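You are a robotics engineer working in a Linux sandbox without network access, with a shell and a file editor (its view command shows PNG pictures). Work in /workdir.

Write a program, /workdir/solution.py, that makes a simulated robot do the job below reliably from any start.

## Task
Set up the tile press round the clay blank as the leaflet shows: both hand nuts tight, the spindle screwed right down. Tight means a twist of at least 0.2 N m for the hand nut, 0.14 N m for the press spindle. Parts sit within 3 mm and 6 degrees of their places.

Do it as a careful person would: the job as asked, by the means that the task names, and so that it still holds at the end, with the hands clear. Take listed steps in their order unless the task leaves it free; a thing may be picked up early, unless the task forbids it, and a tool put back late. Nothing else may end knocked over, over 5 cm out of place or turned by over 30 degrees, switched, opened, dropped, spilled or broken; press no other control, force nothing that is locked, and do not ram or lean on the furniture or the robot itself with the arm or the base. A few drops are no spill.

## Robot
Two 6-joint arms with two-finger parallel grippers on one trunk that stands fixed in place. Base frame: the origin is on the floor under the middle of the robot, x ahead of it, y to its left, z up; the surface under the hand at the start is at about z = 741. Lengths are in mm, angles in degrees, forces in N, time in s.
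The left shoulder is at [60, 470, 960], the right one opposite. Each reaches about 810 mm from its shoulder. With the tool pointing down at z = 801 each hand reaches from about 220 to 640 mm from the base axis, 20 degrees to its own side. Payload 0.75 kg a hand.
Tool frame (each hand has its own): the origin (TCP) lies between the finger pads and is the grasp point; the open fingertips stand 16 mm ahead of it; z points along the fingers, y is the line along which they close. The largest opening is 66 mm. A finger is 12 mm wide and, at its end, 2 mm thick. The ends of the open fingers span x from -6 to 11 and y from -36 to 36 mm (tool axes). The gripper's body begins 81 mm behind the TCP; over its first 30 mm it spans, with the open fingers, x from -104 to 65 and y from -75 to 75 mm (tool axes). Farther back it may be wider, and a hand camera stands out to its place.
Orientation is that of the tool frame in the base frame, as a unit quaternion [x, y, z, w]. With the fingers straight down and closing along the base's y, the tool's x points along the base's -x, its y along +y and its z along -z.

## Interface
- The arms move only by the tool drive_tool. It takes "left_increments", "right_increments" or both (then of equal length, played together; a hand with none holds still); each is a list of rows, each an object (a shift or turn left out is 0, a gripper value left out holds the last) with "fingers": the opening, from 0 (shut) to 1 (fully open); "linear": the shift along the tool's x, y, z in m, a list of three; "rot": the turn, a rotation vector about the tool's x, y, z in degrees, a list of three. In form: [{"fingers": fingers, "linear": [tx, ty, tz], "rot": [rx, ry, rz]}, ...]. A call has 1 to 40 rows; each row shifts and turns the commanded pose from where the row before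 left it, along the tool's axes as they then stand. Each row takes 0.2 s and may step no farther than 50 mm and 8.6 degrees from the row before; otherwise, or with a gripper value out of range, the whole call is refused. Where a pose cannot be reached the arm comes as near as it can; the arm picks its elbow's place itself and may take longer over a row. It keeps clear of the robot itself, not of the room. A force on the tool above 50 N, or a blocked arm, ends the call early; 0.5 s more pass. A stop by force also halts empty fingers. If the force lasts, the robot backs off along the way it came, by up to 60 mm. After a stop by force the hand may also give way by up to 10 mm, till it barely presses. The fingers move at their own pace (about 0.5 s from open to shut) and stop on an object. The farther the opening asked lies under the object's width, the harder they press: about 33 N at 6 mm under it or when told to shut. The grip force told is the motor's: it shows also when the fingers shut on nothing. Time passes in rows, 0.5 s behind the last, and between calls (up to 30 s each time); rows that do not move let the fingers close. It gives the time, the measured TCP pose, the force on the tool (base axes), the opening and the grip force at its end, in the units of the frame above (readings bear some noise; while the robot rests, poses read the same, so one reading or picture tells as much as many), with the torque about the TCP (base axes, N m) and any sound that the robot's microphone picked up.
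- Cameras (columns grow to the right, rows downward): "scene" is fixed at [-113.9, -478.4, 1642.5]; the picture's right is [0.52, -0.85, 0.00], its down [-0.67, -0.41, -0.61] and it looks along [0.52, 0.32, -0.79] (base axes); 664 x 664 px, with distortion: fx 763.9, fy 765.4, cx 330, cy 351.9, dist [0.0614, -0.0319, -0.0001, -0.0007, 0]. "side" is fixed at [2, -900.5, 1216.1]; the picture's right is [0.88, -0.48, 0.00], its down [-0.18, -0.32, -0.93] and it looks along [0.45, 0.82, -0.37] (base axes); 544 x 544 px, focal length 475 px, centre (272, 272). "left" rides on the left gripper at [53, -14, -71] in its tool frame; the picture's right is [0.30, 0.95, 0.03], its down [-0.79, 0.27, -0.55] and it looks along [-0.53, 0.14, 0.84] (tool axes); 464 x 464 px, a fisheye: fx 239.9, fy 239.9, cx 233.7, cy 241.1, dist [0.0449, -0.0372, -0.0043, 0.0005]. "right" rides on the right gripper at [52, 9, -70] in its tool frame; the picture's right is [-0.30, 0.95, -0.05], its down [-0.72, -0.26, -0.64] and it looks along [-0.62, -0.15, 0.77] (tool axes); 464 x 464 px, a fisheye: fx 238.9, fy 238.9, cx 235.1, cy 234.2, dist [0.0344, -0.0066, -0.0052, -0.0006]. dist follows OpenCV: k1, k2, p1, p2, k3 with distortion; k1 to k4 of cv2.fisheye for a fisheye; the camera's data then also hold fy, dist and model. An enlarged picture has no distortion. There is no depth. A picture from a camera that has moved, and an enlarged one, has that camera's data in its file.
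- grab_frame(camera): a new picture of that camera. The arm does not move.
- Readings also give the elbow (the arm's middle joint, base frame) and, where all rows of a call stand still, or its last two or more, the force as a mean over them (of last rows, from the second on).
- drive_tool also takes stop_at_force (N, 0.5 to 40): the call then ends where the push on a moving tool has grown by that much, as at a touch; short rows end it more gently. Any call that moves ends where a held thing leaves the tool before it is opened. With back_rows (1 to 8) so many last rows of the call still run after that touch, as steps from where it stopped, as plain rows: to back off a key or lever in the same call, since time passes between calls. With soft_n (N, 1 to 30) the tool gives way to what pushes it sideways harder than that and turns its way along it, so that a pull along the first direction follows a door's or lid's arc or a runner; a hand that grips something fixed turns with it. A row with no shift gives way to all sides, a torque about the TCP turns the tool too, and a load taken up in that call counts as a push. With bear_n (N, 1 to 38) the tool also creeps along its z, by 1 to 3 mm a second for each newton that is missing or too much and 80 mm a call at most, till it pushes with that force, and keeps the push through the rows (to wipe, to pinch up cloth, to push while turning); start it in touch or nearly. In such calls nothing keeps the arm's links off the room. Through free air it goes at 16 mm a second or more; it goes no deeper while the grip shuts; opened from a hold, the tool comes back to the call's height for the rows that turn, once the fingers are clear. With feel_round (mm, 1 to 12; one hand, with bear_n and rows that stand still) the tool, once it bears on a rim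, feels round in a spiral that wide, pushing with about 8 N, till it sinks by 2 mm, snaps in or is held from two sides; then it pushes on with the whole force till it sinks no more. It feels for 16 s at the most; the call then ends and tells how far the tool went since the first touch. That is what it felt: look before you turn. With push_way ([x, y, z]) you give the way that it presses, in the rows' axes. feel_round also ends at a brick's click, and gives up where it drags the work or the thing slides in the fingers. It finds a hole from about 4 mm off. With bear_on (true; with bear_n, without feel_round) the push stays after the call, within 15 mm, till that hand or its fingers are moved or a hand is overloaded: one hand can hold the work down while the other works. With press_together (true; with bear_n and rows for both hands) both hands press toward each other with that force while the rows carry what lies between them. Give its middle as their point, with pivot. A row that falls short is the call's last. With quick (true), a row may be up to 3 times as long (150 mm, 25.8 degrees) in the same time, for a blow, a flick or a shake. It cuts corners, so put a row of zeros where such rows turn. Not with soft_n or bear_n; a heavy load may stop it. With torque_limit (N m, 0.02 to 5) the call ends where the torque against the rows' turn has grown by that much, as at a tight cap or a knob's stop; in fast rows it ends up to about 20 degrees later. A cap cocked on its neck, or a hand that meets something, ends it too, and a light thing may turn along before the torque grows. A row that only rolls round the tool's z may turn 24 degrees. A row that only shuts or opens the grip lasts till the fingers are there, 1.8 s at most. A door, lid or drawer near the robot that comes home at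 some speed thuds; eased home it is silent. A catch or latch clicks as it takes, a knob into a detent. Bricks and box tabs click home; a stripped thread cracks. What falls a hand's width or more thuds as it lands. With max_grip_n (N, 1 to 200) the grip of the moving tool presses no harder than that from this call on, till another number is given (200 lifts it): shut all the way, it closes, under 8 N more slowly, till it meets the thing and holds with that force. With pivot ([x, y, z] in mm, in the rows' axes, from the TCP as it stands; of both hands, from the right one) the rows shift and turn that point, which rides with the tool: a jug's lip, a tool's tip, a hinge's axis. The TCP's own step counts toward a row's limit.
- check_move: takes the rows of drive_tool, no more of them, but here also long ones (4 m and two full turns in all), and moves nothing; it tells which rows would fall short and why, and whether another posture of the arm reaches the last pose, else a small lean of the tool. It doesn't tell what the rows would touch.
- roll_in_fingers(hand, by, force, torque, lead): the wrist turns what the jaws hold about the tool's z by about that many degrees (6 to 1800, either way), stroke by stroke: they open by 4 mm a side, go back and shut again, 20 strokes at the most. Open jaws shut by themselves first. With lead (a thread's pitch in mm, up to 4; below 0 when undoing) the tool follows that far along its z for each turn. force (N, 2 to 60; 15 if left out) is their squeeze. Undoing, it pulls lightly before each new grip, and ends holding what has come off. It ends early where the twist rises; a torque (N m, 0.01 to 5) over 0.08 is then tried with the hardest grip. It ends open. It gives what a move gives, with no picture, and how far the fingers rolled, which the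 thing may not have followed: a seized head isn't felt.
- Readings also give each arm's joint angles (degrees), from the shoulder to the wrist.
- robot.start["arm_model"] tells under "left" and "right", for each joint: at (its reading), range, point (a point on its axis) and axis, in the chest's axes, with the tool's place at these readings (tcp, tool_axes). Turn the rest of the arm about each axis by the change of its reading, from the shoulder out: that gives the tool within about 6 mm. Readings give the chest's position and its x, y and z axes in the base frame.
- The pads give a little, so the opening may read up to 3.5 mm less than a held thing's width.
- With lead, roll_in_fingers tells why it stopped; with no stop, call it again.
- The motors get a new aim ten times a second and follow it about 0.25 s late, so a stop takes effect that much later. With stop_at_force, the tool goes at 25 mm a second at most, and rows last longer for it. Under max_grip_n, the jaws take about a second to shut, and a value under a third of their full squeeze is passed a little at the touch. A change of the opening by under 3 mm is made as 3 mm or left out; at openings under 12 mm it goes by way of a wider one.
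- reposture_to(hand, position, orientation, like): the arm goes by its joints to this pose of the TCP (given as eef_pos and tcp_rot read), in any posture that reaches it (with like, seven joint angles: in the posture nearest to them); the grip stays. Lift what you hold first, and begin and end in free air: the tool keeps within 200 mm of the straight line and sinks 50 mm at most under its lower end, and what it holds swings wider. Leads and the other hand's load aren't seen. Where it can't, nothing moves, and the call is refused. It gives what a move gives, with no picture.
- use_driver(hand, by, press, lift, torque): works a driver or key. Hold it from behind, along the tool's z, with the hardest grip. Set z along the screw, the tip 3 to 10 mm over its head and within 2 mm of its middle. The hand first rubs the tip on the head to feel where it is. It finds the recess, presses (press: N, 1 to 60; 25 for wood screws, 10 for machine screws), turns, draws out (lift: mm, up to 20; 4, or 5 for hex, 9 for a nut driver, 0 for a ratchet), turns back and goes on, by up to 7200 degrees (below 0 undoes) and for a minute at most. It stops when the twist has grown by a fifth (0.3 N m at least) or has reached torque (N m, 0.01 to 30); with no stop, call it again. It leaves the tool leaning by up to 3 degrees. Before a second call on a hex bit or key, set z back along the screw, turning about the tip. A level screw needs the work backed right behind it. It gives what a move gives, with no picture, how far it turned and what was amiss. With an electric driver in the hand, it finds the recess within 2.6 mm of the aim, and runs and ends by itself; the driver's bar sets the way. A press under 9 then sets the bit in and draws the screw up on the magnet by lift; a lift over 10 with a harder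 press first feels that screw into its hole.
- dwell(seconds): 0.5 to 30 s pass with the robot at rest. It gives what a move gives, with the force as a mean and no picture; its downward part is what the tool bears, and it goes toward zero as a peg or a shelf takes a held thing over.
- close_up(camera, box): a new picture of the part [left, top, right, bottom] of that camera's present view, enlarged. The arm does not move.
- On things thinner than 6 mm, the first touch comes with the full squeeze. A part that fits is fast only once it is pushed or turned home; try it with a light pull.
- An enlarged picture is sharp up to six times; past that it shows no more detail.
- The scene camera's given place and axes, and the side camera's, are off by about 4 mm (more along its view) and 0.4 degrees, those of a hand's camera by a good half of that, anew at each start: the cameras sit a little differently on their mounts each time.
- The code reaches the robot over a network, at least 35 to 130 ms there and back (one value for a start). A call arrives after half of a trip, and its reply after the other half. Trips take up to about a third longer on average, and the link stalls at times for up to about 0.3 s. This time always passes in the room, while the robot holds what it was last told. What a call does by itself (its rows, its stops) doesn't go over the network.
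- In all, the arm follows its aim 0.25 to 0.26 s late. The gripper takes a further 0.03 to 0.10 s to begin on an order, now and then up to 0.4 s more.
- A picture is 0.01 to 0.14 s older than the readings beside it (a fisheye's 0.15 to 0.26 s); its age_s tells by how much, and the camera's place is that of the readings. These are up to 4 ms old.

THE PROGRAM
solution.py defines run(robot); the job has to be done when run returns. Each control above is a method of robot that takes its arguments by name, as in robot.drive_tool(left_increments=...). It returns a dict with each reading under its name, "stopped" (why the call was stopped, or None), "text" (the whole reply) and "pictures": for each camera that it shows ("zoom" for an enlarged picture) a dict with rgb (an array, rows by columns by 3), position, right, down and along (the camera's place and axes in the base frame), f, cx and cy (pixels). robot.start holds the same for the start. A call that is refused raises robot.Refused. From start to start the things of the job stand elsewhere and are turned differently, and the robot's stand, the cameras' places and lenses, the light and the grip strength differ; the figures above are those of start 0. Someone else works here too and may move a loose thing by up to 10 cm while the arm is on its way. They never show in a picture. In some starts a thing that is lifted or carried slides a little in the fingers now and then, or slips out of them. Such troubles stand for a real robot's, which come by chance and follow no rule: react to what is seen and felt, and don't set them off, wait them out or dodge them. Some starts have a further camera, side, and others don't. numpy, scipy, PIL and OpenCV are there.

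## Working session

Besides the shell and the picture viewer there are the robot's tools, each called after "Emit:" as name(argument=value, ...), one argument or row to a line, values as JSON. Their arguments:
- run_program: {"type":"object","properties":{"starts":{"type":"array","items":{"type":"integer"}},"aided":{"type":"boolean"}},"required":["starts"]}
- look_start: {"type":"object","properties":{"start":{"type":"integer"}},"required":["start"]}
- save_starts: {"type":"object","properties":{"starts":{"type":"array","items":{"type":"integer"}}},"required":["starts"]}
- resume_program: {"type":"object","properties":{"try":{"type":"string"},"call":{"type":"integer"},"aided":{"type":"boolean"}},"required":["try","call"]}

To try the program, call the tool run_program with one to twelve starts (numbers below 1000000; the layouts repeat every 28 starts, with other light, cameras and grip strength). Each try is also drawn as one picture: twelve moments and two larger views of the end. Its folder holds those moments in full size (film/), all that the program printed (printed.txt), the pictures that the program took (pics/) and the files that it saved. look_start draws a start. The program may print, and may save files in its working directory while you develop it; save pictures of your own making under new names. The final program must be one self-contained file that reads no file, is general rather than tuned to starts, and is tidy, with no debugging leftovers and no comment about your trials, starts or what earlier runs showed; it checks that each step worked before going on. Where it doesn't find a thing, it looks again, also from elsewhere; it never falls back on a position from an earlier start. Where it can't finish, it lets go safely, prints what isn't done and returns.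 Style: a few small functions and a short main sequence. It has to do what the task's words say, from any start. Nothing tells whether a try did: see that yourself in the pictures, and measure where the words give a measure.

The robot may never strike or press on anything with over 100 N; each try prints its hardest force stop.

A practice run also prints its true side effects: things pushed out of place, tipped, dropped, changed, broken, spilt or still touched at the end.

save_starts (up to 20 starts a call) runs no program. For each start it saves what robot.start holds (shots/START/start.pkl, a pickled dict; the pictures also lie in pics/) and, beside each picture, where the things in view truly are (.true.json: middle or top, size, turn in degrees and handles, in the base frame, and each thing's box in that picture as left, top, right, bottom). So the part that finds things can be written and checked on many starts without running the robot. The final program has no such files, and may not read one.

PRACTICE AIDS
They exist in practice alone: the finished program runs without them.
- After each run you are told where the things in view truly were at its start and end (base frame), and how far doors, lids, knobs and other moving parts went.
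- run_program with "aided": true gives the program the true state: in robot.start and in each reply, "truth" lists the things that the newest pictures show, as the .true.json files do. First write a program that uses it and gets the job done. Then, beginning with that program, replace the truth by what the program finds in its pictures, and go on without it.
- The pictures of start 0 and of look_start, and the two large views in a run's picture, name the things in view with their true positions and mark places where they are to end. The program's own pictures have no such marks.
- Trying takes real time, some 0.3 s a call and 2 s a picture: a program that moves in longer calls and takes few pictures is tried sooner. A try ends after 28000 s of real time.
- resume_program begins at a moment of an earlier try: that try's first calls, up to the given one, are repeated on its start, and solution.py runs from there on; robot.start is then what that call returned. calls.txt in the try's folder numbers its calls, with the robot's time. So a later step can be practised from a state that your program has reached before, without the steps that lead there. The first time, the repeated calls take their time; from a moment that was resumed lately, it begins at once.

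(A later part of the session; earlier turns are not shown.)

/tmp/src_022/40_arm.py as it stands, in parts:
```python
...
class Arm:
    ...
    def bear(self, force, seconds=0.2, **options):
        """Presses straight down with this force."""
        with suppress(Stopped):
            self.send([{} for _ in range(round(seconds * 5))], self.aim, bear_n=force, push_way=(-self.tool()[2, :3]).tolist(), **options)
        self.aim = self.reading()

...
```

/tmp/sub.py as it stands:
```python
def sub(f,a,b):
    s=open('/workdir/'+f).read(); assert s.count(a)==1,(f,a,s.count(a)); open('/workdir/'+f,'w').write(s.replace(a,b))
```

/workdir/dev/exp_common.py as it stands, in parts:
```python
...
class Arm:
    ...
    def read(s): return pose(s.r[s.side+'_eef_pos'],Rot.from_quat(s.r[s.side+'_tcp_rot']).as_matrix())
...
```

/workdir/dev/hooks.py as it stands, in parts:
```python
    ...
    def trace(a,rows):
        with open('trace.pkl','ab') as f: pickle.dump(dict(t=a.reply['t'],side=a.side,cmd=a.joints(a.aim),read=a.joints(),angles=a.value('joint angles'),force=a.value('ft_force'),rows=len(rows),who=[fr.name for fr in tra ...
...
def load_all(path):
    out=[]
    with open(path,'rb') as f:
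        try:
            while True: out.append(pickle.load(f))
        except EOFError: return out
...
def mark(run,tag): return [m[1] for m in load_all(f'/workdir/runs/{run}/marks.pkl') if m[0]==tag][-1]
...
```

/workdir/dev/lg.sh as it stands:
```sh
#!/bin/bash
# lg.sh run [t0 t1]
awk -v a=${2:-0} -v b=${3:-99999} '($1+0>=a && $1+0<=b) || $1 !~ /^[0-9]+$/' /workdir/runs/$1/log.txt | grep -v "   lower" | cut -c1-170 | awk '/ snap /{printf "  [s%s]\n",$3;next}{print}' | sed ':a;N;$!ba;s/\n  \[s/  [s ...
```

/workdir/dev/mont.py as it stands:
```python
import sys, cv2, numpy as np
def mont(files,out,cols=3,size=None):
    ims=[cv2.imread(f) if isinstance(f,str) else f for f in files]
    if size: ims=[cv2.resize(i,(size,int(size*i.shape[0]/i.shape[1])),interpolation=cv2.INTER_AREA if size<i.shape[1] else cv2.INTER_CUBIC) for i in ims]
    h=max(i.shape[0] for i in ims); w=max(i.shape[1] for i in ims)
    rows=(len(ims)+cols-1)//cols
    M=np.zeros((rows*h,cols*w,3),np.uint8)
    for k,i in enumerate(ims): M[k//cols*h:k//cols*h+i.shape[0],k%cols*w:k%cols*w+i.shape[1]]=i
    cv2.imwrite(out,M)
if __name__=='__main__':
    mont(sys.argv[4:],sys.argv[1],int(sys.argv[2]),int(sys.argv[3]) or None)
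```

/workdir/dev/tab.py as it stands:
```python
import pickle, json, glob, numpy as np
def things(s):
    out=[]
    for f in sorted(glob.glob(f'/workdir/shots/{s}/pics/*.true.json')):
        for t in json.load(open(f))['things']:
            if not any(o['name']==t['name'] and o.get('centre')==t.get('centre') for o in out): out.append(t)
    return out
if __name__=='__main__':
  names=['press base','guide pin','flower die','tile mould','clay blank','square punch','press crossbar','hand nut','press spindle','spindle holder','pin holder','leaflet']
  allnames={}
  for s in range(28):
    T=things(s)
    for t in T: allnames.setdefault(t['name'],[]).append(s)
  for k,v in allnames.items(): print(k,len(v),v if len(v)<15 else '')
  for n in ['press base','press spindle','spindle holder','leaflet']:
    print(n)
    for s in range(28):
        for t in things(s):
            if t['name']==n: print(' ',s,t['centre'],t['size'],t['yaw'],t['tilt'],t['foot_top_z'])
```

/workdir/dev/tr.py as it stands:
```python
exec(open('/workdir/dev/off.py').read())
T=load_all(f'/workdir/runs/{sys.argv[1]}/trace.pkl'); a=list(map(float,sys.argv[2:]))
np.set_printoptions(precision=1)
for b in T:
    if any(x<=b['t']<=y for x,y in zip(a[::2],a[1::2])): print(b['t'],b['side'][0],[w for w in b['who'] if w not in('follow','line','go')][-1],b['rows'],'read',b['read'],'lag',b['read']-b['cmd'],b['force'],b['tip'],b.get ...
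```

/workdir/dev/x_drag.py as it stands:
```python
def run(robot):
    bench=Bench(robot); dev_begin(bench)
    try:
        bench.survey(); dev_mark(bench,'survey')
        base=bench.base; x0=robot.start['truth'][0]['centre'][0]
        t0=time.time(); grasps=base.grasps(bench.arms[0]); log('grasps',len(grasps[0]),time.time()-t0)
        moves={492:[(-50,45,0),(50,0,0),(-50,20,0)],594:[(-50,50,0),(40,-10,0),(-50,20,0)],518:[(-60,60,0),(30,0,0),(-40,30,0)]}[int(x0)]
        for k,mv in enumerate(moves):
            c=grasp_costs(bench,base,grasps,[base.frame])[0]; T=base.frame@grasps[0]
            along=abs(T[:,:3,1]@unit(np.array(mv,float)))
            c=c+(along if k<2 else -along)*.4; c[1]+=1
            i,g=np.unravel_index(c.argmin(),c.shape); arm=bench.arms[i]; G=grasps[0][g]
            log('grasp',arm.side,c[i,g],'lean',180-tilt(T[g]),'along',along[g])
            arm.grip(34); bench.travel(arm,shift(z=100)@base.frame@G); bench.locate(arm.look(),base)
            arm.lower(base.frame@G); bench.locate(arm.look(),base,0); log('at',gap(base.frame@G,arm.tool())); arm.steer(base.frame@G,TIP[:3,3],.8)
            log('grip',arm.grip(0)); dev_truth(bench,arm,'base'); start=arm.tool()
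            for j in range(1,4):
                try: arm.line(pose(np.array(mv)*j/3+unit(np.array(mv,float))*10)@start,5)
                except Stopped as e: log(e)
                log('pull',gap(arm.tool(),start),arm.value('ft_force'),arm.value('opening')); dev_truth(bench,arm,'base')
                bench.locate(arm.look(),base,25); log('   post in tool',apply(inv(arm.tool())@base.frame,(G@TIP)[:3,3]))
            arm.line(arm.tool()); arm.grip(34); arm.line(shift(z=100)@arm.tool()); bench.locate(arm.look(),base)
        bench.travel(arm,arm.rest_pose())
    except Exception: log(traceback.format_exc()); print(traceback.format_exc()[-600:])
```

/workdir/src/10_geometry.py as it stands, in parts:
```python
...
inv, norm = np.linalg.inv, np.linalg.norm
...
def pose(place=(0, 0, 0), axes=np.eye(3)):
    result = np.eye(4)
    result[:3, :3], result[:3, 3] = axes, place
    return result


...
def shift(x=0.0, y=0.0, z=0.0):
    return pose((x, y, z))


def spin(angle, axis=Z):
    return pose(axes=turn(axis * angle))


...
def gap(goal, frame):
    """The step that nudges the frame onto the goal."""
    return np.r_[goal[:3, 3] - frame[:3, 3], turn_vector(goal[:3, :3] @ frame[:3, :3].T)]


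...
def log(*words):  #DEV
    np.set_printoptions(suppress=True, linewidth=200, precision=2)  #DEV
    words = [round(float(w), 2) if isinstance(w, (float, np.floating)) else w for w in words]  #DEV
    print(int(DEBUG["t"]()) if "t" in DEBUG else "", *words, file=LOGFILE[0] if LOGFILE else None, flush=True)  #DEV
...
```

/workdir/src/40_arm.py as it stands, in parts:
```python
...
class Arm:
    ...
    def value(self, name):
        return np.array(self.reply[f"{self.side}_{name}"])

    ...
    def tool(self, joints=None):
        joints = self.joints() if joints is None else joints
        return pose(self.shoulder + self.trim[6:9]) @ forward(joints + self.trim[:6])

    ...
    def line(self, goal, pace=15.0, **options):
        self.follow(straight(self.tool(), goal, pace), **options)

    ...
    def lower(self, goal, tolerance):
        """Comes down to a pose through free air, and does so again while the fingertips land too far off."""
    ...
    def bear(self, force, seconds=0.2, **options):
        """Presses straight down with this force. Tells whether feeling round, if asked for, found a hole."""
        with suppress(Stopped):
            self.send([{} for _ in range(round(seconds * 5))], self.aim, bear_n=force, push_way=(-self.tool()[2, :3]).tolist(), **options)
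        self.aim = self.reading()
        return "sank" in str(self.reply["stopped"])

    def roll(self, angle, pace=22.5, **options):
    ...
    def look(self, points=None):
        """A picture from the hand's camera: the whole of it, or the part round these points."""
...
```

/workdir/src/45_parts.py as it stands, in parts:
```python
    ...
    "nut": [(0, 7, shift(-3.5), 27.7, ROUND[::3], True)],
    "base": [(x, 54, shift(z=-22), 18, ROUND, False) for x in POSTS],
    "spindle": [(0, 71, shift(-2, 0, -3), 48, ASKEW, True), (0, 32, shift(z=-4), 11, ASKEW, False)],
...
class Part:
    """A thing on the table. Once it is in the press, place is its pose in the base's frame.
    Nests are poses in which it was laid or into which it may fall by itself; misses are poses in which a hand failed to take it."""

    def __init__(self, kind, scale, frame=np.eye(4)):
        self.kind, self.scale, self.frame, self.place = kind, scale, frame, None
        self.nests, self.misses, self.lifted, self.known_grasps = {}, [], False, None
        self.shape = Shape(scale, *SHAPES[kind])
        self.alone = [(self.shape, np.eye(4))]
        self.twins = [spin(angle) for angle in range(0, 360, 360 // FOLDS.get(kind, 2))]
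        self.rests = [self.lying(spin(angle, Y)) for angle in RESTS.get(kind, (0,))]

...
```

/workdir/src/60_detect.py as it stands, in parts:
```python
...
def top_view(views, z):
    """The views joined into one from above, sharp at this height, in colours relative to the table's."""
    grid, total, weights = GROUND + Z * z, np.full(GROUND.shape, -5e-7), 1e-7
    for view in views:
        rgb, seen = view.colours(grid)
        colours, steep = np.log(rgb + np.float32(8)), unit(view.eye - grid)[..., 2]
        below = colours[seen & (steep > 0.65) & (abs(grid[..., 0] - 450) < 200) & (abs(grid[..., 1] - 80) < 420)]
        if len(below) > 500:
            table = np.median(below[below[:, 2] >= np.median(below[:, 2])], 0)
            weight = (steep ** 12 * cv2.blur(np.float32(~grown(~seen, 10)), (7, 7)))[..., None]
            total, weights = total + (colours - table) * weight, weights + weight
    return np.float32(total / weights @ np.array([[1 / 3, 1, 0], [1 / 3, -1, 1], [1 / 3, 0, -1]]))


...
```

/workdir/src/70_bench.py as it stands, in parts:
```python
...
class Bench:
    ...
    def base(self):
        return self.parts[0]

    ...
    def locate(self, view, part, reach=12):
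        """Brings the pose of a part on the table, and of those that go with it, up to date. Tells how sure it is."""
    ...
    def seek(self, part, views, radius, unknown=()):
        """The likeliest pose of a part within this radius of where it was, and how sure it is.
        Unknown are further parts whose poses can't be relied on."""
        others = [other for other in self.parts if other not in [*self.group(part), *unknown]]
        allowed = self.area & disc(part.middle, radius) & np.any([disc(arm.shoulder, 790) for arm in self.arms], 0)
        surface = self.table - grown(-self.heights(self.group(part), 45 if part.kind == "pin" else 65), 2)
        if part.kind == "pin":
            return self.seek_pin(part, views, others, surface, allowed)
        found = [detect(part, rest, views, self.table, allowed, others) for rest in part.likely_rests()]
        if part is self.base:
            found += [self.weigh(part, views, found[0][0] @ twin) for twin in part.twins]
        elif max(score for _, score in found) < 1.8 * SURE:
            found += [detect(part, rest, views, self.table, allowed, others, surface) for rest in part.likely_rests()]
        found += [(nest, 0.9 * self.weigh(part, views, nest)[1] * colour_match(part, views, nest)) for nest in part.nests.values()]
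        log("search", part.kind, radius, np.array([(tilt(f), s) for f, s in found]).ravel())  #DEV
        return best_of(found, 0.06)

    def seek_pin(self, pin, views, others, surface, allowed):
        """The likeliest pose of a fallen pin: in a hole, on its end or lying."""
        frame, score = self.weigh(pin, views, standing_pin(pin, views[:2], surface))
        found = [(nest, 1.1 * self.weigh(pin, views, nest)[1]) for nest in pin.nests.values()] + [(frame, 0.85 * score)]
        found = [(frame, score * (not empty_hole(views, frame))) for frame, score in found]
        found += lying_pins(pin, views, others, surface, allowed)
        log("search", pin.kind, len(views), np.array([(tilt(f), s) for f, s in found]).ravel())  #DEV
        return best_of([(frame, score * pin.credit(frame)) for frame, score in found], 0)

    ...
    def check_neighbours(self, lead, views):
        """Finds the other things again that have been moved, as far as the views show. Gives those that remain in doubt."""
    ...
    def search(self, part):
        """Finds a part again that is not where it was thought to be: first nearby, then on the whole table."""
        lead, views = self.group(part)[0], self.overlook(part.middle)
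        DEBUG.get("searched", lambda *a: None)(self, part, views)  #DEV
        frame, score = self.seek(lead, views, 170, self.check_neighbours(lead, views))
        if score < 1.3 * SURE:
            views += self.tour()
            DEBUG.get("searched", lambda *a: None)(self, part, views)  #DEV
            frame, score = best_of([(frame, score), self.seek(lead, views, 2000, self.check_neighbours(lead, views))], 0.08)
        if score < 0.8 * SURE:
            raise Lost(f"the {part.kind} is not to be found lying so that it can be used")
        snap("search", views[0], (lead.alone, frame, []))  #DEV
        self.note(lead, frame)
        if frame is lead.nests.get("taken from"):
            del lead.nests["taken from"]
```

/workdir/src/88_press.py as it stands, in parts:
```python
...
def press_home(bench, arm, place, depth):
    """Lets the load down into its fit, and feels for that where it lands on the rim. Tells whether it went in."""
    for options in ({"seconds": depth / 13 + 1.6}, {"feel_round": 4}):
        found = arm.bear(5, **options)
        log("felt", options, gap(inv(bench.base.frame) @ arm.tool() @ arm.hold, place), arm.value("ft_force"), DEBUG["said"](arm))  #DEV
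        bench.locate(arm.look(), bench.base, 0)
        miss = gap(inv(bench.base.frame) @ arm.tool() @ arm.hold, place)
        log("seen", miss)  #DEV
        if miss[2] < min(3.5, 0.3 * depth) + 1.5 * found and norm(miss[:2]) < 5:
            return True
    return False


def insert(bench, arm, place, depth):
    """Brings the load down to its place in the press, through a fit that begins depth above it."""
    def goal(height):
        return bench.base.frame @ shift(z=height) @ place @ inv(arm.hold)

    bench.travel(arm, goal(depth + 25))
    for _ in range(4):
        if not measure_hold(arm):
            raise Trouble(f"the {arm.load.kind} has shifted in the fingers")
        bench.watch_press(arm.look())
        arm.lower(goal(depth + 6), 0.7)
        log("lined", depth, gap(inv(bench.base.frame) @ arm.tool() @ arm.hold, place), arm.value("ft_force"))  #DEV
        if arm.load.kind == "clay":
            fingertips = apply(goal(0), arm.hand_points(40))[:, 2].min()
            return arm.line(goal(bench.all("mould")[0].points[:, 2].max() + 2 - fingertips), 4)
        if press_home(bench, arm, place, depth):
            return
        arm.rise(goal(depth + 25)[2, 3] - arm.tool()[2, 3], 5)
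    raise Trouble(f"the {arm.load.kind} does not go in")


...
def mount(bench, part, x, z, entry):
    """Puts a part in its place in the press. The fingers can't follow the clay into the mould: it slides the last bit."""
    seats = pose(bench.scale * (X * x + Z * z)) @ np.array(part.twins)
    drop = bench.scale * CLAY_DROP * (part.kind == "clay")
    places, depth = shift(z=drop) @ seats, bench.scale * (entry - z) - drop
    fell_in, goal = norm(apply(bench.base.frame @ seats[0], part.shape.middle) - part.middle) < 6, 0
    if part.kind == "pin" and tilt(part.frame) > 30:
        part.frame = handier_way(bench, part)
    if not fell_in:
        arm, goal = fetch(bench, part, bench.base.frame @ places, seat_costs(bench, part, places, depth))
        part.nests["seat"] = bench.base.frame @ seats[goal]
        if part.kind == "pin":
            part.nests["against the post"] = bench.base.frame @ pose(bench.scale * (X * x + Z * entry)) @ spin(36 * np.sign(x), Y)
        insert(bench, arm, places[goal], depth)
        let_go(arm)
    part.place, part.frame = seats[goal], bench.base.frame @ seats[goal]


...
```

```bash
cd /workdir && dev/lg.sh 040_start114 178 330; python3 dev/tr.py 040_start114 190 228; cat src/85_base.py
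```

```text
178 locate crossbar 0.85 [ 1.94 -0.37 0.24 -0.13 -0.22 0.32] [s7]
178 drags 1.24 [12]
189 drag grasp 0.09 0 lean 0.1 along -0.99 [-118.81 31.83 0. ]
196 locate base 0.74 [-0.35 0.35 0.55 -0.06 0. -0.15] [s8]
199 locate base 0.73 [-0.09 -0.06 -0.09 -0.01 0.06 -0.04] [s9]
206 locate base 0.76 [-0.03 0.17 0.41 0. -0.1 0.1 ] [s10]
207 post 17.4
216 dragged [-120.65 30.08 1.92 0.49 -0.11 1.24] 17.4 [ 8.5 -2.3 -9.9]
217 TROUBLE the left arm was stopped: stopped in row 1 (left hand): the force on the tool passed its limit at 50 N (the readings are from after the stop); the commanded p
232 search base 170 [0.19 0.45 0.31 0.74 0.31 0.74] [s11]
232 drags 0.0 []
232 MARK step 0 pin
232 plan pin 0.06 now 0.03 direct 0.06 arm 0 goal [432.98 209.71 755.15] lean 9.96 10.16 w 7.88
240 locate pin 0.67 [-0.13 0.6 -0.31 0.03 0.01 -0.09] [s12]
244 locate pin 0.65 [-0.05 -0.03 0.26 -0.01 -0.09 0.03] [s13]
247 locate pin 0.68 [-0.11 0.12 -0.18 0.06 -0.07 0.07] [s14]
247 pick pin off [ 1.35 -0.33 0.12 -0.08 -0.2 -0.03]
248 gripped 6.3 7.88 32.9
255 hold pin 0.55 [-0.75 0.18 -0.11 0.4 -0.04 -0.21] 0.55 [-0.75 0.18 -0.11 0.4 -0.04 -0.21] [s15]
255 locate base 0.71 [-0.38 0.5 0.38 0.27 0.06 -0.07] [s16]
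259 lined 12.61 [-0.68 0.23 18.77 -0.22 0.42 0.01] [0.2 0. 1.4]
262 felt {'seconds': np.float64(2.5698304000000003)} [-1.95 -0.16 -1.3 -0.18 0.6 -0.07] [0.5 0.8 9.1] stops so far: 1, the hardest at 50 N
263 locate base 0.69 [ 0.36 0.18 0.13 0.09 0.12 -0.02] [s17]
263 seen [-1.62 0.05 -1.34 -0.1 0.73 -0.06]
267 locate base 0.65 [-0.35 -0.26 0.21 -0.15 0.02 0.13] [s18]
267 mounted pin 0.54 [-0.28 0.27 0.4 0.3 0.08 -0.42] [s19]
267 MARK step 1 pin
267 plan pin 0.07 now 0.03 direct 0.07 arm 0 goal [358.82 222.65 755.81] lean 9.81 10.07 w 7.88
275 locate pin 0.75 [-1.85 -0.59 -0.12 -0.13 0.04 -1.55] [s20]
279 locate pin 0.76 [-0.05 0.03 0.29 0.05 -0.01 -0.52] [s21]
282 locate pin 0.76 [ 0.38 0.18 0.11 0.03 0.02 -0.01] [s22]
282 pick pin off [ 0.78 -0.4 0.15 0.24 0.07 -0. ]
283 gripped 6.6 7.88 33.1
289 hold pin 0.7 [-0.38 0.2 -0.09 -0.47 -0.08 0.28] 0.7 [-0.38 0.2 -0.09 -0.47 -0.08 0.28] [s23]
289 locate base 0.7 [ 1.04 -0.25 -0.21 -0.03 -0.12 0.05] [s24]
294 lined 12.61 [ 0.49 -0.8 18.83 -0.25 -0.22 -0.08] [1. 0.6 1. ]
298 felt {'seconds': np.float64(2.5698304000000003)} [ 0.17 -0.46 -1.37 -0.22 0.09 -0.18] [ 0.1 0.2 10.3] stops so far: 1, the hardest at 50 N
299 locate base 0.55 [-0.2 0.28 0.09 0.18 -0.1 -0.35] [s25]
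299 seen [-0.18 -0.03 -1.42 -0.02 0.02 0.17]
303 locate base 0.67 [ 0.28 -0.18 -0.43 -0.27 0.2 0.26] [s26]
303 mounted pin 0.66 [ 0.27 -0.03 -0.21 -0.25 0.23 -0.13] [s27]
303 MARK step 2 die
303 plan die 0.29 now 0.28 direct 0.29 arm 0 goal [396.85 216.29 768.32] lean 5.04 4.98 w 55.16
309 locate die 0.78 [ 1.51 1.3 -1.65 -0.1 0.08 -0.23] [s28]
312 locate die 0.8 [ 0.34 0.21 -0.21 -0.07 0.07 -0.05] [s29]
316 locate die 0.81 [-0.17 -0.08 0.13 0.03 -0.08 -0.04] [s30]
316 pick die off [-0.9 0.4 -2.07 0.2 0.36 0.19]
318 gripped 54.3 55.16 33.5
325 hold die 0.73 [ 0.11 -0.07 -0.63 -0.1 -0.13 -0.27] 0.73 [ 0.11 -0.07 -0.63 -0.1 -0.13 -0.27] [s31]
325 locate base 0.56 [ 0.13 0.18 0.33 0.09 -0.06 0.02] [s32]
330 lined 32.21 [-0.21 -0.69 37.94 0.02 -0.09 0.26] [-0.2 0.2 0.7]
191.7 l grip 1 read [-37.8  13.3  94.   -7.4  80.  -44.3] lag [ 0.1 -0.4 -0.2  0.1 -0.1  0.1] [-0.7  0.1  0.8] [347.8 213.3 935.2] 
195.5 l travel 16 read [-34.9  25.5  80.4  -2.3  74.2  57.8] lag [-0.1 -0.7  0.6 -0.2 -0.2 -0.3] [-2.8  2.3  0. ] [445.1 198.9 906.2] 
198.8 l lower 6 read [-34.9  27.3  82.6  -2.2  70.4  58.4] lag [-0.1 -0.4 -0.5 -0.   0.3  0. ] [ 1.  -0.9  1.8] [445.6 199.1 880.4] 
205.1 l lower 22 read [-34.9  36.1  88.5  -2.3  55.6  58.1] lag [-0.1 -0.6 -0.   0.1 -0.  -0.1] [ 0.7 -1.2  1.4] [444.5 199.1 779.9] 
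207.3 l grip 1 read [-34.9  36.2  88.5  -2.3  55.7  58.2] lag [-0.1 -0.4 -0.2  0.1  0.2  0.1] [-0.5 -0.8  3.4] [444.4 199.3 779.8] 
210.0 l drag_base 10 read [-35.7  31.3  97.8  -1.9  50.7  56.8] lag [ 1.1  1.4 -0.7  0.6 -0.2  0.5] [10.4 -3.4 -5.2] [417.2 213.5 779.7] 
213.2 l drag_base 13 read [-38.6  25.2 109.1  -1.8  46.3  52.8] lag [ 1.8  1.8 -0.5  0.6 -0.1  0.1] [ 9.  -2.2 -9.6] [367.4 224.9 780.1] 
216.0 l drag_base 11 read [-42.5  20.2 117.8  -1.7  42.7  48.9] lag [ 1.5  1.6 -0.2  0.7 -0.3 -0.2] [ 8.5 -2.3 -9.9] [323.6 229.6 781.7] 
217.1 l drag_base 2 read [-42.5  20.2 117.8  -1.5  42.5  48.7] lag [ 0.1 -1.1 -0.3  0.2  0.8 -0.1] [-3.2  3.5 18. ] [324.1 229.5 781.5] 
218.9 l grip 1 read [-42.6  20.4 117.8  -1.3  42.4  48.4] lag [ 0.  -0.   0.1 -0.  -0.2 -0.4] [0.5 0.3 0.6] [324.  229.8 780. ] 
223.3 l rise 19 read [-42.6   3.6 107.8  -1.4  69.4  48.1] lag [ 0.1  0.5  0.9  0.2 -0.3 -0.6] [ 0.6 -0.7 -3. ] [321.9 232.  929.8] 
224.4 l grip 1 read [-42.6   3.3 107.8  -1.7  69.3  48.7] lag [ 0.2  0.7  0.3 -0.2 -0.3  0.7] [ 2.1 -1.2 -1.2] [321.7 231.2 931. ] 
226.6 l travel 8 read [-29.5  36.6  56.3   2.5  93.7  37.4] lag [ 0.1  0.2 -0.5 -0.7  0.1  0.7] [-5.3  3.5 -1.4] [503.1 236.8 936. ] 


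# ---------------------------------------------------------------- bringing the base within reach
# Places and directions on the table are complex numbers here. Pulled by a post, the base follows like a trailer.

TRAIL, DRAG_STEP, DRAG_STEPS = 165.0, 10.0, 13
DRAG_WAYS = np.exp(1j * np.radians(ROUND))
PLATE = np.ravel(np.linspace(-100, 100, 11)[:, None] + 1j * np.linspace(-50, 50, 5))


def flat(vector):
    return complex(*vector[:2])


def spatial(places):
    return np.stack([np.real(places), np.imag(places), 0 * np.real(places)], -1)


def base_pose(bench, centre, axis):
    return shift(centre.real, centre.imag, bench.table) @ spin(np.angle(axis, deg=True))


def strain(bench, centres, axes):
    """How hard it is, with the base standing so, to reach its threads with an upright hand and to bring it the pins."""
    spots = np.multiply.outer(axes, [POSTS[0], 0, POSTS[1]]) * bench.scale + centres[..., None]
    spans = np.array([abs(spots - flat(arm.shoulder)) + [0, 8, 0] for arm in bench.arms])
    fetching = [max(abs(flat(pin.middle - arm.shoulder)) for pin in bench.all("pin")) < 660 for arm in bench.arms]
    span, pins = spans.min(0).max(-1), spans[fetching][..., 1].min(0, initial=999)
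    return np.maximum(span - 500, 0) / 70 + np.clip(span - 540, 0, 20) / 30 + 10 * (span > 560) + np.clip(pins - 580, 0, 100) / 25


def dragged(bench, centres, axes):
    """The base's centre and axis at each step of a drag in each direction, by the post that its axis points to."""
    posts, axes, steps = (centres + axes * POSTS[1] * bench.scale)[:, None], axes[:, None], []
    for _ in range(DRAG_STEPS):
        posts, axes = posts + DRAG_STEP * DRAG_WAYS, np.exp(1j * np.angle(axes * TRAIL * bench.scale + DRAG_STEP * DRAG_WAYS))
        steps.append((posts - axes * POSTS[1] * bench.scale, axes))
    return np.stack(steps, -1)


def plan_drags(bench, loose):
    """The drags, each as the base's poses on its way, that bring it within reach past the fewest loose parts."""
    room = clearance(bench.area & (bench.heights([bench.base] + loose) == 0))
    tight = np.clip(1 - room / 25, 0, 1) ** 2
    tags = sum(grown(footprint(part.points), 14).astype(np.uint8) << k for k, part in enumerate(loose))
    centres, axes = np.array([flat(bench.base.middle)]), np.array([flat(bench.base.frame[:, 0])])
    costs, met, plans, best = np.zeros(1), np.zeros(1, np.uint8), [[]], (strain(bench, centres, axes)[0], [])
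    for _ in range(4):
        centres, axes, costs, met, plans = np.tile(centres, 2), np.r_[axes, -axes], np.tile(costs, 2), np.tile(met, 2), plans * 2
        ways = dragged(bench, centres, axes)
        under = cells(spatial(np.complex64(ways[0, ..., None] + ways[1, ..., None] * PLATE * bench.scale)))
        pushed = (DRAG_WAYS / axes[:, None]).real < -0.3
        costs = (costs[:, None] + 1 + NEVER * pushed)[..., None] + np.cumsum(0.02 + tight[under].sum(-1) / 2, -1)
        met = met[:, None, None] | np.bitwise_or.accumulate(np.bitwise_or.reduce(tags[under], -1), -1)
        totals = costs + np.unpackbits(met[..., None], -1).sum(-1) + strain(bench, *ways)
        order = np.argsort(totals, None)
        coarse = np.c_[(ways[0].ravel() / 20).round(), (2 * ways[1].ravel() ** 2).round()][order]
        keep = np.unravel_index(order[np.sort(np.unique(coarse, axis=0, return_index=True)[1])[:80]], totals.shape)
        plans = [plans[i] + [np.c_[(centres[i], axes[i]), ways[:, i, j, :k + 1]].T] for i, j, k in zip(*keep)]
        centres, axes, costs, met = ways[0][keep], ways[1][keep], costs[keep], met[keep]
        best = min(best, (totals.min(), plans[0]), key=lambda found: found[0])
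    log("drags", best[0], [len(way) - 1 for way in best[1]])  #DEV
    return [[base_pose(bench, *state) for state in way] for way in best[1]]


def drag_grasp(bench, post, pull):
    """The arm and the grasp that suit best to pull the base by the post at this place."""
    grasps, widths, _ = bench.base.grasps(bench.arms[0])
    tools, maps = bench.base.frame @ grasps, crowding(bench, bench.base)
    slippery = (1 - (tools[:, :3, 1] @ unit(pull)) ** 2) * np.where(leaning(tools) < 28, 6, 1)
    stages = [shift(z=60)] + [pose(pull * share) for share in (0, 0.5, 1)]
    costs = np.array([sum(pose_costs(bench, arm, stage @ tools, opening_for(widths[0]), maps) for stage in stages) for arm in bench.arms])
    costs += slippery + NEVER * (norm((tools[:, :3, 3] - post)[:, :2], axis=1) > 40)
    arm, number = np.unravel_index(costs.argmin(), costs.shape)
    log("drag grasp", costs.min(), arm, "lean", leaning(tools[number]), "along", tools[number, :3, 1] @ unit(pull), pull)  #DEV
    if costs.min() >= NEVER:
        raise Lost("no hand can pull the base within reach")
    return bench.arms[arm], grasps[number]


def drag_base(bench, base, way):
    """Pulls the base along a way by one of its posts, unless it no longer stands where that way begins.
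    The more the hand lags, the farther ahead it aims and the more weight it takes off the table."""
    if min(norm(gap(way[0] @ twin, base.frame)) for twin in base.twins) > 15:
        return
    bench.check_spot(base, way[-1])
    post, end = (apply(frame, X * POSTS[1] * bench.scale) for frame in (way[0], way[-1]))
    pull = end - post + 3 * unit(end - post)
    arm, grasp = drag_grasp(bench, post, pull)
    reach_for(bench, arm, base, grasp, 36)
    if arm.grip(0) < 8:
        raise Trouble("the fingers did not get hold of the post")
    log("post", arm.value("opening"))  #DEV
    start = aim = arm.tool()
    with suppress(Stopped):
        for share in (0.3, 0.65, 1):
            lag = gap(aim, arm.tool())[:3] * [1, 1, 0]
            before, aim = aim, pose(pull * share + (unit(lag) + Z / 2) * min(norm(lag), 45)) @ start
            arm.follow(straight(before, aim, 4))
    log("dragged", gap(arm.tool(), start), arm.value("opening"), arm.value("ft_force"))  #DEV
    arm.line(shift(z=start[2, 3] - arm.tool()[2, 3] - 3) @ arm.tool(), 4)
    let_go(arm, 115)
    base.frame = way[-1]
    bench.search(base)
    log("drag error", gap(base.frame, way[-1]), "turn", gap(way[-1], way[0])[5])  #DEV


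def hemmed_in(bench, part, frame):
    """Whether no hand could take the part with the base standing in this pose."""
    before, bench.base.frame = bench.base.frame, frame
    cost = grasp_costs(bench, part, [part.frame]).min()
    bench.base.frame = before
    return cost > grasp_costs(bench, part, [part.frame]).min() + 1


def bring_base_within_reach(bench):
    """Drags the base to where an upright hand can turn its nuts and spindle, and first clears the way."""
    loose = [part for part in bench.parts[1:] if part.kind in GRIPS and part.kind != "pin"]
    for _ in range(16):
        drags = plan_drags(bench, loose)
        if not drags:
            return
        swept = np.any([footprint(apply(frame, bench.base.shape.points)) for way in drags for frame in way[1:]], 0)
        blocking = [part for part in loose if grown(swept, 12)[cells(part.points)].any() or hemmed_in(bench, part, drags[-1][-1])]
        if blocking:
            persist(set_aside, bench, min(blocking, key=lambda part: grasp_costs(bench, part, [part.frame]).min()), grown(swept, 30))
        else:
            persist(drag_base, bench, bench.base, drags[0])
    raise Lost("the base does not come within reach")
```

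```bash
cd /workdir && cat > /tmp/t2.py <<'E'
exec(open('/workdir/dev/off.py').read())
for f in sorted(glob.glob('/workdir/runs/0[34]*/trace.pkl')):
    T=load_all(f); run=f.split('/')[3]
    try: tb=mark(run,'survey')
    except Exception: continue
    for i,t in enumerate(T[:-1]):
        if 'drag_base' in t['who'] and 'line' in t['who'] and 'let_go' not in t['who']:
            g=[q for q in T[:i] if 'lower' in q['who']][-1]
            print(run,'s %.3f'%tb['scale'],'start z %.1f'%(g['tip'][2]-tb['table']),'| end',T[i-1]['force'],'%.1f'%(T[i-1]['tip'][2]-g['tip'][2]),'| set',t['force'],'%.1f'%(t['tip'][2]-g['tip'][2]),'| open',T[i+1]['force'],(T[i+1]['tip']-t['tip']).round(1))
E
python3 /tmp/t2.py | tr -s ' '; grep -l "hardest" runs/0[234]*/log.txt
```

```text
030_start100 s 0.977 start z 32.8 | end [12.3 -5.9 0.6] 0.1 | set [-0.8 3.1 -0.1] 0.2 | open [ 2.4 2.2 -2. ] [ 4.3 -2.7 -0.1]
030_start100 s 0.977 start z 33.1 | end [ 5.6 12.6 -4. ] -0.7 | set [ 5.7 3.2 -2.5] -0.7 | open [ 3.9 2.3 -1.6] [ 0. -0.5 -0.3]
030_start101 s 0.997 start z 34.8 | end [ 5.5 -9.4 0.2] 1.1 | set [ 1.3 -1.3 -0.3] 1.2 | open [ 1.7 -0.9 -0.8] [1. 1. 0.1]
030_start101 s 0.997 start z 32.9 | end [ 2.8 -7.7 -4.4] -0.4 | set [ 2.9 -1.1 0.1] -0.5 | open [ 1.2 -0.9 -1.6] [-0.3 -0.5 0. ]
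030_start102 s 0.942 start z 31.4 | end [ -1. -15. -1.6] -1.7 | set [-2.2 0.5 3.7] -0.5 | open [-1. 0.2 -1.1] [0. 0. 0.]
030_start102 s 0.942 start z 31.2 | end [ 14.7 -17.3 -8.5] -0.1 | set [ 4. -2.2 -7.3] 0.6 | open [ 1.9 -2.4 0.1] [ 0.3 -0.4 0.1]
030_start102 s 0.942 start z 28.8 | end [ 13.9 -17.2 -7.6] 0.1 | set [ 0.1 0.1 -0.7] 0.4 | open [ 0.9 -0.8 -2.2] [0. 0. 0.]
030_start102 s 0.942 start z 27.6 | end [ 12.5 -17.4 -8.4] -0.2 | set [ 3.8 -1.8 -2.1] 0.2 | open [ 2.8 -2.2 -2.5] [ 0. -0. 0.]
030_start102 s 0.942 start z 27.8 | end [-6.4 -2.3 2.2] -0.3 | set [-3.3 1.6 2.7] -0.4 | open [ 2.9 -1.3 0.4] [-0. -0.4 0.2]
030_start102 s 0.942 start z 28.9 | end [ 12.6 -17. -7.5] -1.5 | set [ 0.3 -0.7 -2.6] -1.3 | open [ 1.2 -0.6 -2. ] [-0.1 -0.2 0. ]
030_start102 s 0.942 start z 27.0 | end [-10.2 -3.4 2.4] -0.6 | set [-3.5 2.8 3.3] -0.7 | open [-0.5 -1.1 0.6] [ 0.4 -0.4 0.1]
030_start102 s 0.942 start z 28.2 | end [-5.7 -2.5 1.9] -0.4 | set [-4.7 2.2 2.5] -0.6 | open [ 0.1 -1.1 -0.1] [ 0.4 -0.6 0.1]
030_start102 s 0.942 start z 28.5 | end [-9.9 -3.5 4.1] -1.1 | set [-5.1 2.5 5.9] -1.0 | open [-1.5 0.6 0.2] [-0.1 -0.3 -0. ]
030_start102 s 0.942 start z 28.0 | end [-6.5 -3. 2.5] -0.5 | set [-5.2 1.5 -0.5] -0.5 | open [0.5 0.4 0.1] [ 0.4 -0.5 0.1]
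030_start102 s 0.942 start z 28.7 | end [-7.3 -4.3 1.8] -0.9 | set [-4.3 0.3 4.2] -1.0 | open [ 2.1 -0.8 0.8] [ 0.3 -0.6 0.1]
030_start102 s 0.942 start z 27.8 | end [-6.7 -3.4 1.4] -0.5 | set [-3.9 1.1 3.2] -0.4 | open [ 1. -1.3 -0.3] [ 0.3 -0.5 0. ]
030_start102 s 0.942 start z 27.7 | end [-6.5 -5.1 0.2] -1.0 | set [-4.2 2. 5.5] -1.1 | open [-0.4 0.2 -0.3] [ 0.4 -0.5 0.1]
030_start102 s 0.942 start z 29.1 | end [-7.6 -2.9 2.5] -0.4 | set [-4.1 0.8 2.8] -0.5 | open [ 2. 0.3 -0.2] [ 0.3 -0.5 0.1]
030_start103 s 0.974 start z 33.1 | end [17.3 -2.2 -6.1] -0.9 | set [-5.1 1.7 -6.8] -0.6 | open [-4.5 0. -0.3] [ 6.2 -3. 0.8]
030_start104 s 0.947 start z 29.8 | end [ -0.9 -21.8 1.1] 9.1 | set [ 2.7 -3.2 -0.9] 11.3 | open [0. 0.8 0.2] [0. 0. 0.]
030_start104 s 0.947 start z 30.6 | end [ -2.8 -20. -5.2] 1.8 | set [ 2.6 -4.3 -2.9] 1.8 | open [ 0.2 -0.3 -0.7] [-0. 0. -0.]
030_start107 s 0.936 start z 30.2 | end [ 3.7 -11.4 -0.4] -2.8 | set [ 5.1 -4.3 0.2] -2.8 | open [ 1.6 -3.7 -2.4] [-0. 0.4 -0. ]
030_start115 s 0.952 start z 30.4 | end [17.5 -4.4 -4.2] 0.4 | set [ 0.7 -0.2 -10.2] 0.4 | open [ 0.7 0.3 -1.7] [ 0.5 -1.1 0.1]
030_start115 s 0.952 start z 30.0 | end [26.2 5.3 -6.9] 9.7 | set [ 5.8 4.4 -7.2] 9.5 | open [0.7 0.6 0.3] [ 0.2 -0.1 0.1]
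030_start117 s 0.963 start z 31.5 | end [ 7.6 -0.7 0.5] 0.5 | set [ 4.8 -5.4 -0.2] 0.4 | open [ 0.9 -3.2 -2.6] [ 0.1 -0.1 0.2]
034_start102 s 0.938 start z 30.4 | end [ -8.7 -6.3 -10.4] 5.3 | set [-15.6 9.3 14.7] 5.2 | open [ 2.1 -1.1 0.2] [-0.2 0. 0.1]
034_start102 s 0.938 start z 31.2 | end [ 5. -15.5 -14.4] 2.8 | set [-8.8 4.9 14.5] 4.6 | open [-3.1 1.7 -0.4] [-0.9 0.7 -0.2]
034_start102 s 0.938 start z 29.2 | end [ 10.7 -13.1 -11.6] 2.3 | set [2.3 0.1 5. ] 2.4 | open [ 1.7 -0.9 0. ] [ 0.4 0.3 -0.3]
034_start102 s 0.938 start z 27.9 | end [ 8.9 -13. -9.3] 10.3 | set [-5.7 1.7 16.9] 2.5 | open [-1.1 0.8 0. ] [-0.5 0. -0. ]
034_start105 s 0.932 start z 29.6 | end [ 8.4 -5.7 -9.7] -1.9 | set [-2.3 3.1 5.4] -1.7 | open [-1.2 0. 0.1] [ 0.2 0.3 -0.1]
034_start105 s 0.932 start z 29.6 | end [ 6.6 -8.7 -7.5] -1.5 | set [-0.8 1.1 9.3] -1.4 | open [ 1.6 -0.9 0.9] [ 0.2 0.1 -0.1]
034_start108 s 0.979 start z 32.6 | end [ 6.4 1.6 -6.6] 1.3 | set [-2.9 -3.1 19.3] 1.0 | open [-4.6 -4.7 14.3] [ 0.7 0. -1. ]
034_start108 s 0.979 start z 33.1 | end [ 0. -8.3 3.5] 1.8 | set [-3.8 -9.3 11. ] 1.6 | open [-3.6 -6.3 8.4] [ 0.7 0.8 -0.6]
034_start109 s 0.964 start z 32.2 | end [ -0.6 -13.4 -1.2] 5.7 | set [-1.4 -2.1 15. ] 5.1 | open [-0.2 0.4 -0.1] [ 0.3 -0.3 0.1]
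034_start110 s 0.940 start z 38.0 | end [ 9.3 -2.2 -10.2] -0.2 | set [1.2 0.1 0.3] -0.1 | open [-1.1 1.2 3.3] [-1.1 -0.9 -0.4]
034_start110 s 0.940 start z 34.1 | end [ 4.6 -13. -9.7] 8.6 | set [-10.7 6.7 18.7] 5.9 | open [-0.9 1.3 0.2] [-0.6 0.8 0.1]
034_start110 s 0.940 start z 31.6 | end [ 8.4 -12. -6.8] 9.3 | set [-4.7 3.7 16.2] 0.8 | open [ 0.6 -0.7 0. ] [-0.1 0.1 -0.3]
034_start112 s 0.933 start z 27.1 | end [ 5.3 10.2 -15.2] 2.4 | set [-6.1 -3.8 13.4] 1.8 | open [-2.9 -2.6 8.8] [ 0.5 0.5 -3.2]
034_start112 s 0.933 start z 28.8 | end [ 13.2 3.9 -12.3] 2.6 | set [-2.5 -2.1 19.1] 2.3 | open [-0.6 0.5 1.5] [-1.4 -0.9 -4.2]
034_start113 s 0.943 start z 30.4 | end [ 7.7 -12.3 -14.9] 2.7 | set [-7.9 5.6 21.8] 2.4 | open [1.1 0.4 3. ] [ 0.9 -0.7 -6.3]
039_start103 s 0.973 start z 32.3 | end [ 11.9 8.9 -17.6] 0.7 | set [-2.6 -4.8 13.7] 0.8 | open [-1.1 -0.7 1.2] [-0.5 -0. -0. ]
039_start11 s 0.982 start z 33.1 | end [ 3.5 -9.7 -13.6] 0.7 | set [-9. 5.8 12. ] 0.6 | open [-1.5 2. 4.9] [ 0.7 -1.9 -3.5]
039_start14 s 0.993 start z 34.6 | end [ 6.3 5.6 -6.9] -0.4 | set [-1.3 -3.1 9.1] -0.6 | open [-0.4 0.7 1.4] [0. 0. 0.]
040_start114 s 0.985 start z 33.2 | end [ 8.5 -2.3 -9.9] 1.8 | set [-3.2 3.5 18. ] 1.6 | open [0.5 0.3 0.6] [-0.1 0.2 -1.5]
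040_start116 s 0.944 start z 31.4 | end [ 6.2 2. -8. ] -0.4 | set [-3.2 -6.1 9.3] -0.6 | open [ 1.4 2.1 -0.9] [ 0.4 0.8 -0.1]
040_start118 s 0.924 start z 29.6 | end [ 12.3 -1.1 -14.3] 1.7 | set [-5.6 7.6 10.5] 1.6 | open [-3. 3.8 4.9] [ 0.8 2.1 -4.8]
040_start118 s 0.924 start z 28.7 | end [ 9.9 -6.8 -11.2] 3.3 | set [-6.2 2.7 14.5] 2.8 | open [-0.4 -0.3 1.2] [ 0.1 0.1 -3.4]
040_start119 s 0.973 start z 30.5 | end [ 2.5 -14.2 -15.7] 5.6 | set [-7.3 6.5 17.6] 5.8 | open [-3. 3.5 9.9] [-0.6 -2.2 -5.6]
040_start119 s 0.973 start z 29.8 | end [ 0.2 -11.3 -20. ] 9.5 | set [-10.1 6.3 23.8] 8.9 | open [-1. 1.5 11.1] [-0.6 -3.4 -8.5]
040_start120 s 0.925 start z 30.1 | end [ 6.6 -6.4 -7.2] 1.1 | set [-3.4 3. 4.6] 0.8 | open [-1. 2.8 0.2] [-0.8 0.9 -3.1]
040_start120 s 0.925 start z 29.3 | end [ 5.6 -6.4 -4. ] 0.3 | set [-4.1 2.2 7.7] 0.0 | open [-3.4 2.7 5.9] [-0.6 0.6 -2.4]
040_start120 s 0.925 start z 27.5 | end [ 5.1 -2.7 -4.1] 0.8 | set [-3.4 3.7 12.6] 0.6 | open [-3.2 0.8 10. ] [ 1. -0.1 -1.3]
040_start121 s 0.992 start z 32.6 | end [ 2.8 -7.4 -8.1] 2.7 | set [-9.8 4.5 10.7] 2.8 | open [-3.3 1.9 5. ] [-0.1 0.2 -3.7]
040_start121 s 0.992 start z 31.6 | end [ 10.2 -0.4 -10.7] -1.8 | set [-2.3 4. 11.5] -2.3 | open [1.5 0.4 1.9] [ 0.3 -0.3 -0.5]
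040_start122 s 0.990 start z 33.8 | end [ 5.9 -8.9 -10.4] 2.1 | set [-5.8 2.9 13.2] 2.1 | open [-0.2 0.1 0.2] [-0. -0.1 0. ]
040_start122 s 0.990 start z 33.6 | end [11.8 -0.4 -2.2] 0.1 | set [-4.3 4.7 10.1] 0.2 | open [-0.8 1. 0.2] [-0.5 0.2 -0.1]
040_start123 s 0.978 start z 32.9 | end [ 2.2 -9.6 -4.4] 0.8 | set [-0.1 -0.2 10.9] 0.4 | open [-1.1 1.7 12.1] [-0.2 -0.6 -0.3]
040_start124 s 0.933 start z 28.0 | end [ 4.9 7.6 -9.7] -0.3 | set [-6.8 -3.1 17. ] -0.6 | open [-0.7 -0.6 5. ] [ 1.6 -1.6 -4.9]
runs/040_start114/log.txt
```

```bash
cd /workdir && cat > /tmp/e.py <<'E'
exec(open('dev/sub.py').read())
sub('src/88_press.py','''    for options in ({"seconds": depth / 13 + 1.6}, {"feel_round": 4}):
        found = arm.bear(5, **options)
''','''    home = min(3.5, 0.3 * depth)
    for reach, options in ((0, {"seconds": depth / 13 + 1.6}), (12, {"feel_round": 4})):
        arm.bear(5, **options)
''')
sub('src/88_press.py','bench.locate(arm.look(), bench.base, 0)\n        miss','bench.locate(arm.look(), bench.base, reach)\n        miss')
sub('src/88_press.py','''        if miss[2] < min(3.5, 0.3 * depth) + 1.5 * found and norm(miss[:2]) < 5:
            return True
''','''        if miss[2] < home and norm(miss[:2]) < 8:
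            return True
        home = np.clip(miss[2] - 2, home, 4.5)
''')
sub('src/88_press.py','''    for _ in range(4):
        if not measure_hold''','''    for aside in (0, 3, 0, -3):
        if not measure_hold''')
sub('src/88_press.py','arm.lower(goal(depth + 6), 0.7)','arm.lower(shift(aside) @ goal(depth + 6), 0.7)')
sub('src/88_press.py','''        part.nests["seat"] = bench.base.frame @ seats[goal]
        if part.kind == "pin":
            part.nests["against the post"] = bench.base.frame @ pose(bench.scale * (X * x + Z * entry)) @ spin(36 * np.sign(x), Y)
''','''        against_post = pose(bench.scale * (X * x + Z * entry)) @ spin(36 * np.sign(x), Y)
        part.berths = [seats[goal]] + [against_post] * (part.kind == "pin")
''')
sub('src/45_parts.py','''    Nests are poses in which it was laid or into which it may fall by itself; misses are poses in which a hand failed to take it."""''',
'''    Berths are places there into which it may fall by itself, nests are poses in which it has lain, and misses are poses
    in which a hand failed to take it."""''')
sub('src/45_parts.py','self.nests, self.misses, self.lifted, self.known_grasps = {}, [], False, None','self.berths, self.nests, self.misses, self.lifted, self.known_grasps = [], {}, [], False, None')
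sub('src/70_bench.py','''        if part.kind == "pin":
            return self.seek_pin(part, views, others, surface, allowed)
''','''        nests = [*part.nests.values(), *(self.base.frame @ berth for berth in part.berths)]
        if part.kind == "pin":
            return self.seek_pin(part, views, nests, others, surface, allowed)
''')
sub('src/70_bench.py','for nest in part.nests.values()]','for nest in nests]')
sub('src/70_bench.py','def seek_pin(self, pin, views, others,','def seek_pin(self, pin, views, nests, others,')
sub('src/70_bench.py','for nest in pin.nests.values()]','for nest in nests]')
sub('src/70_bench.py','''        frame, score = self.seek(lead, views, 170, self.check_neighbours(lead, views))
''','''        for view in views:
            if part.berths and norm((view.eye - self.base.middle)[:2]) < 200:
                self.locate(view, self.base)
        frame, score = self.seek(lead, views, 170, self.check_neighbours(lead, views))
''')
sub('src/40_arm.py','''"""Presses straight down with this force. Tells whether feeling round, if asked for, found a hole."""''','''"""Presses straight down with this force."""''')
sub('src/40_arm.py','''        return "sank" in str(self.reply["stopped"])\n''','')
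sub('src/85_base.py','''    arm.line(shift(z=start[2, 3] - arm.tool()[2, 3] - 3) @ arm.tool(), 4)
''','''    arm.line(arm.tool())
    arm.bear(2, 1.5)
    log("set down", gap(arm.tool(), start), arm.value("ft_force"))  #DEV
''')
sub('src/45_parts.py','[(x, 54, shift(z=-22)','[(x, 60, shift(z=-22)')
E
python3 /tmp/e.py; grep -n "nests" src/*.py dev/*.py | cut -c1-170
for r in 119 121 122 124 118 116 123; do echo == $r; grep TROUBLE runs/040_start$r/log.txt | cut -c1-120; done
```

```text
src/45_parts.py:62:    Berths are places there into which it may fall by itself, nests are poses in which it has lain, and misses are poses
src/45_parts.py:67:        self.berths, self.nests, self.misses, self.lifted, self.known_grasps = [], {}, [], False, None
src/70_bench.py:129:        rack = self.all("pin holder") + [pin for pin in self.all("pin") if "taken from" not in pin.nests]
src/70_bench.py:170:        nests = [*part.nests.values(), *(self.base.frame @ berth for berth in part.berths)]
src/70_bench.py:172:            return self.seek_pin(part, views, nests, others, surface, allowed)
src/70_bench.py:178:        found += [(nest, 0.9 * self.weigh(part, views, nest)[1] * colour_match(part, views, nest)) for nest in nests]
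src/70_bench.py:182:    def seek_pin(self, pin, views, nests, others, surface, allowed):
src/70_bench.py:185:        found = [(nest, 1.1 * self.weigh(pin, views, nest)[1]) for nest in nests] + [(frame, 0.85 * score)]
src/70_bench.py:242:        if frame is lead.nests.get("taken from"):
src/70_bench.py:243:            del lead.nests["taken from"]
src/80_handle.py:24:        part.nests["taken from"] = part.frame
src/80_handle.py:84:    part.nests["laid"] = part.frame
dev/t_one.py:10:        p.nests={'seat':b.base.frame@pose(b.scale*np.array([st[1],0,st[2]]))}
dev/t_one.py:12:        p.nests['taken from']=b.all('pin holder')[0].frame@pose(b.scale*PINS_IN_HOLDER[b.all('pin').index(p)])
dev/t_one.py:13:        p.nests['post']=b.base.frame@pose(b.scale*np.array([st[1],0,st[3]]))@spin(36*np.sign(st[1]),Y)
dev/t_pinsearch.py:6:    h=b.all('pin holder')[0]; p.nests={'taken from':h.frame@pose(b.scale*PINS_IN_HOLDER[0]),'seat':b.base.frame@shift(-38*b.scale,0,7)}
dev/t_pinsearch.py:10:    print('    nests',[round(float(fit(facing(views,n[:3,3]),p.alone,n,(1,1,2,1,1,10),3,b.solids([p,o]))[1]),2) if facing(views,n[:3,3]) else None f
dev/t_search.py:16:            p.nests={'seat':b.base.frame@pose(b.scale*np.array([st[1],0,st[2]]))}
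dev/t_search.py:18:        if kind=='pin': p.nests['post']=b.base.frame@pose(b.scale*np.array([st[1],0,st[3]]))@spin(36*np.sign(st[1]),Y)
dev/t_search.py:19:        if kind=='pin': p.nests['taken from']=b.all('pin holder')[0].frame@pose(b.scale*PINS_IN_HOLDER[b.all('pin').index(p)])
dev/t_seek.py:9:        if kind=='pin': p.nests={'taken from':b.all('pin holder')[0].frame@pose(b.scale*PINS_IN_HOLDER[b.all('pin').index(p)]),'seat':b.base.frame@pose(b.
dev/x_lean.py:6:    for p in bench.all('pin'): p.nests['taken from']=p.frame
dev/x_res.py:8:        if p.place is not None: p.nests['taken from']=p.frame
dev/x_res.py:13:    part.nests['seat']=bench.base.frame@pose(bench.scale*np.array([seat[0],0,seat[1]]))
== 119
394 TROUBLE the fingers did not get hold of the die
799 TROUBLE the left arm was stopped: stopped in row 5 (left hand): the held thing left the tool; the commanded pose is 
836 TROUBLE the left arm was stopped: stopped in row 6 (left hand): the held thing left the tool; the commanded pose is 
938 TROUBLE the right arm was stopped: stopped in row 1 (right hand): the held thing left the tool; the commanded pose i
== 121
183 TROUBLE the left arm was stopped: stopped in row 7 (left hand): the held thing left the tool; the commanded pose is 
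932 TROUBLE the nut does not go in
1173 TROUBLE the right arm was stopped: stopped in row 7 (right hand): the held thing left the tool; the commanded pose 
== 122
478 TROUBLE the right arm was stopped: stopped in row 10 (right hand): the held thing left the tool; the commanded pose 
528 TROUBLE the fingers did not get hold of the clay
909 TROUBLE the nut is not where it was
== 124
624 TROUBLE the right arm was stopped: stopped in row 7 (right hand): the held thing left the tool; the commanded pose i
1086 TROUBLE the spindle has been moved
== 118
== 116
== 123
```

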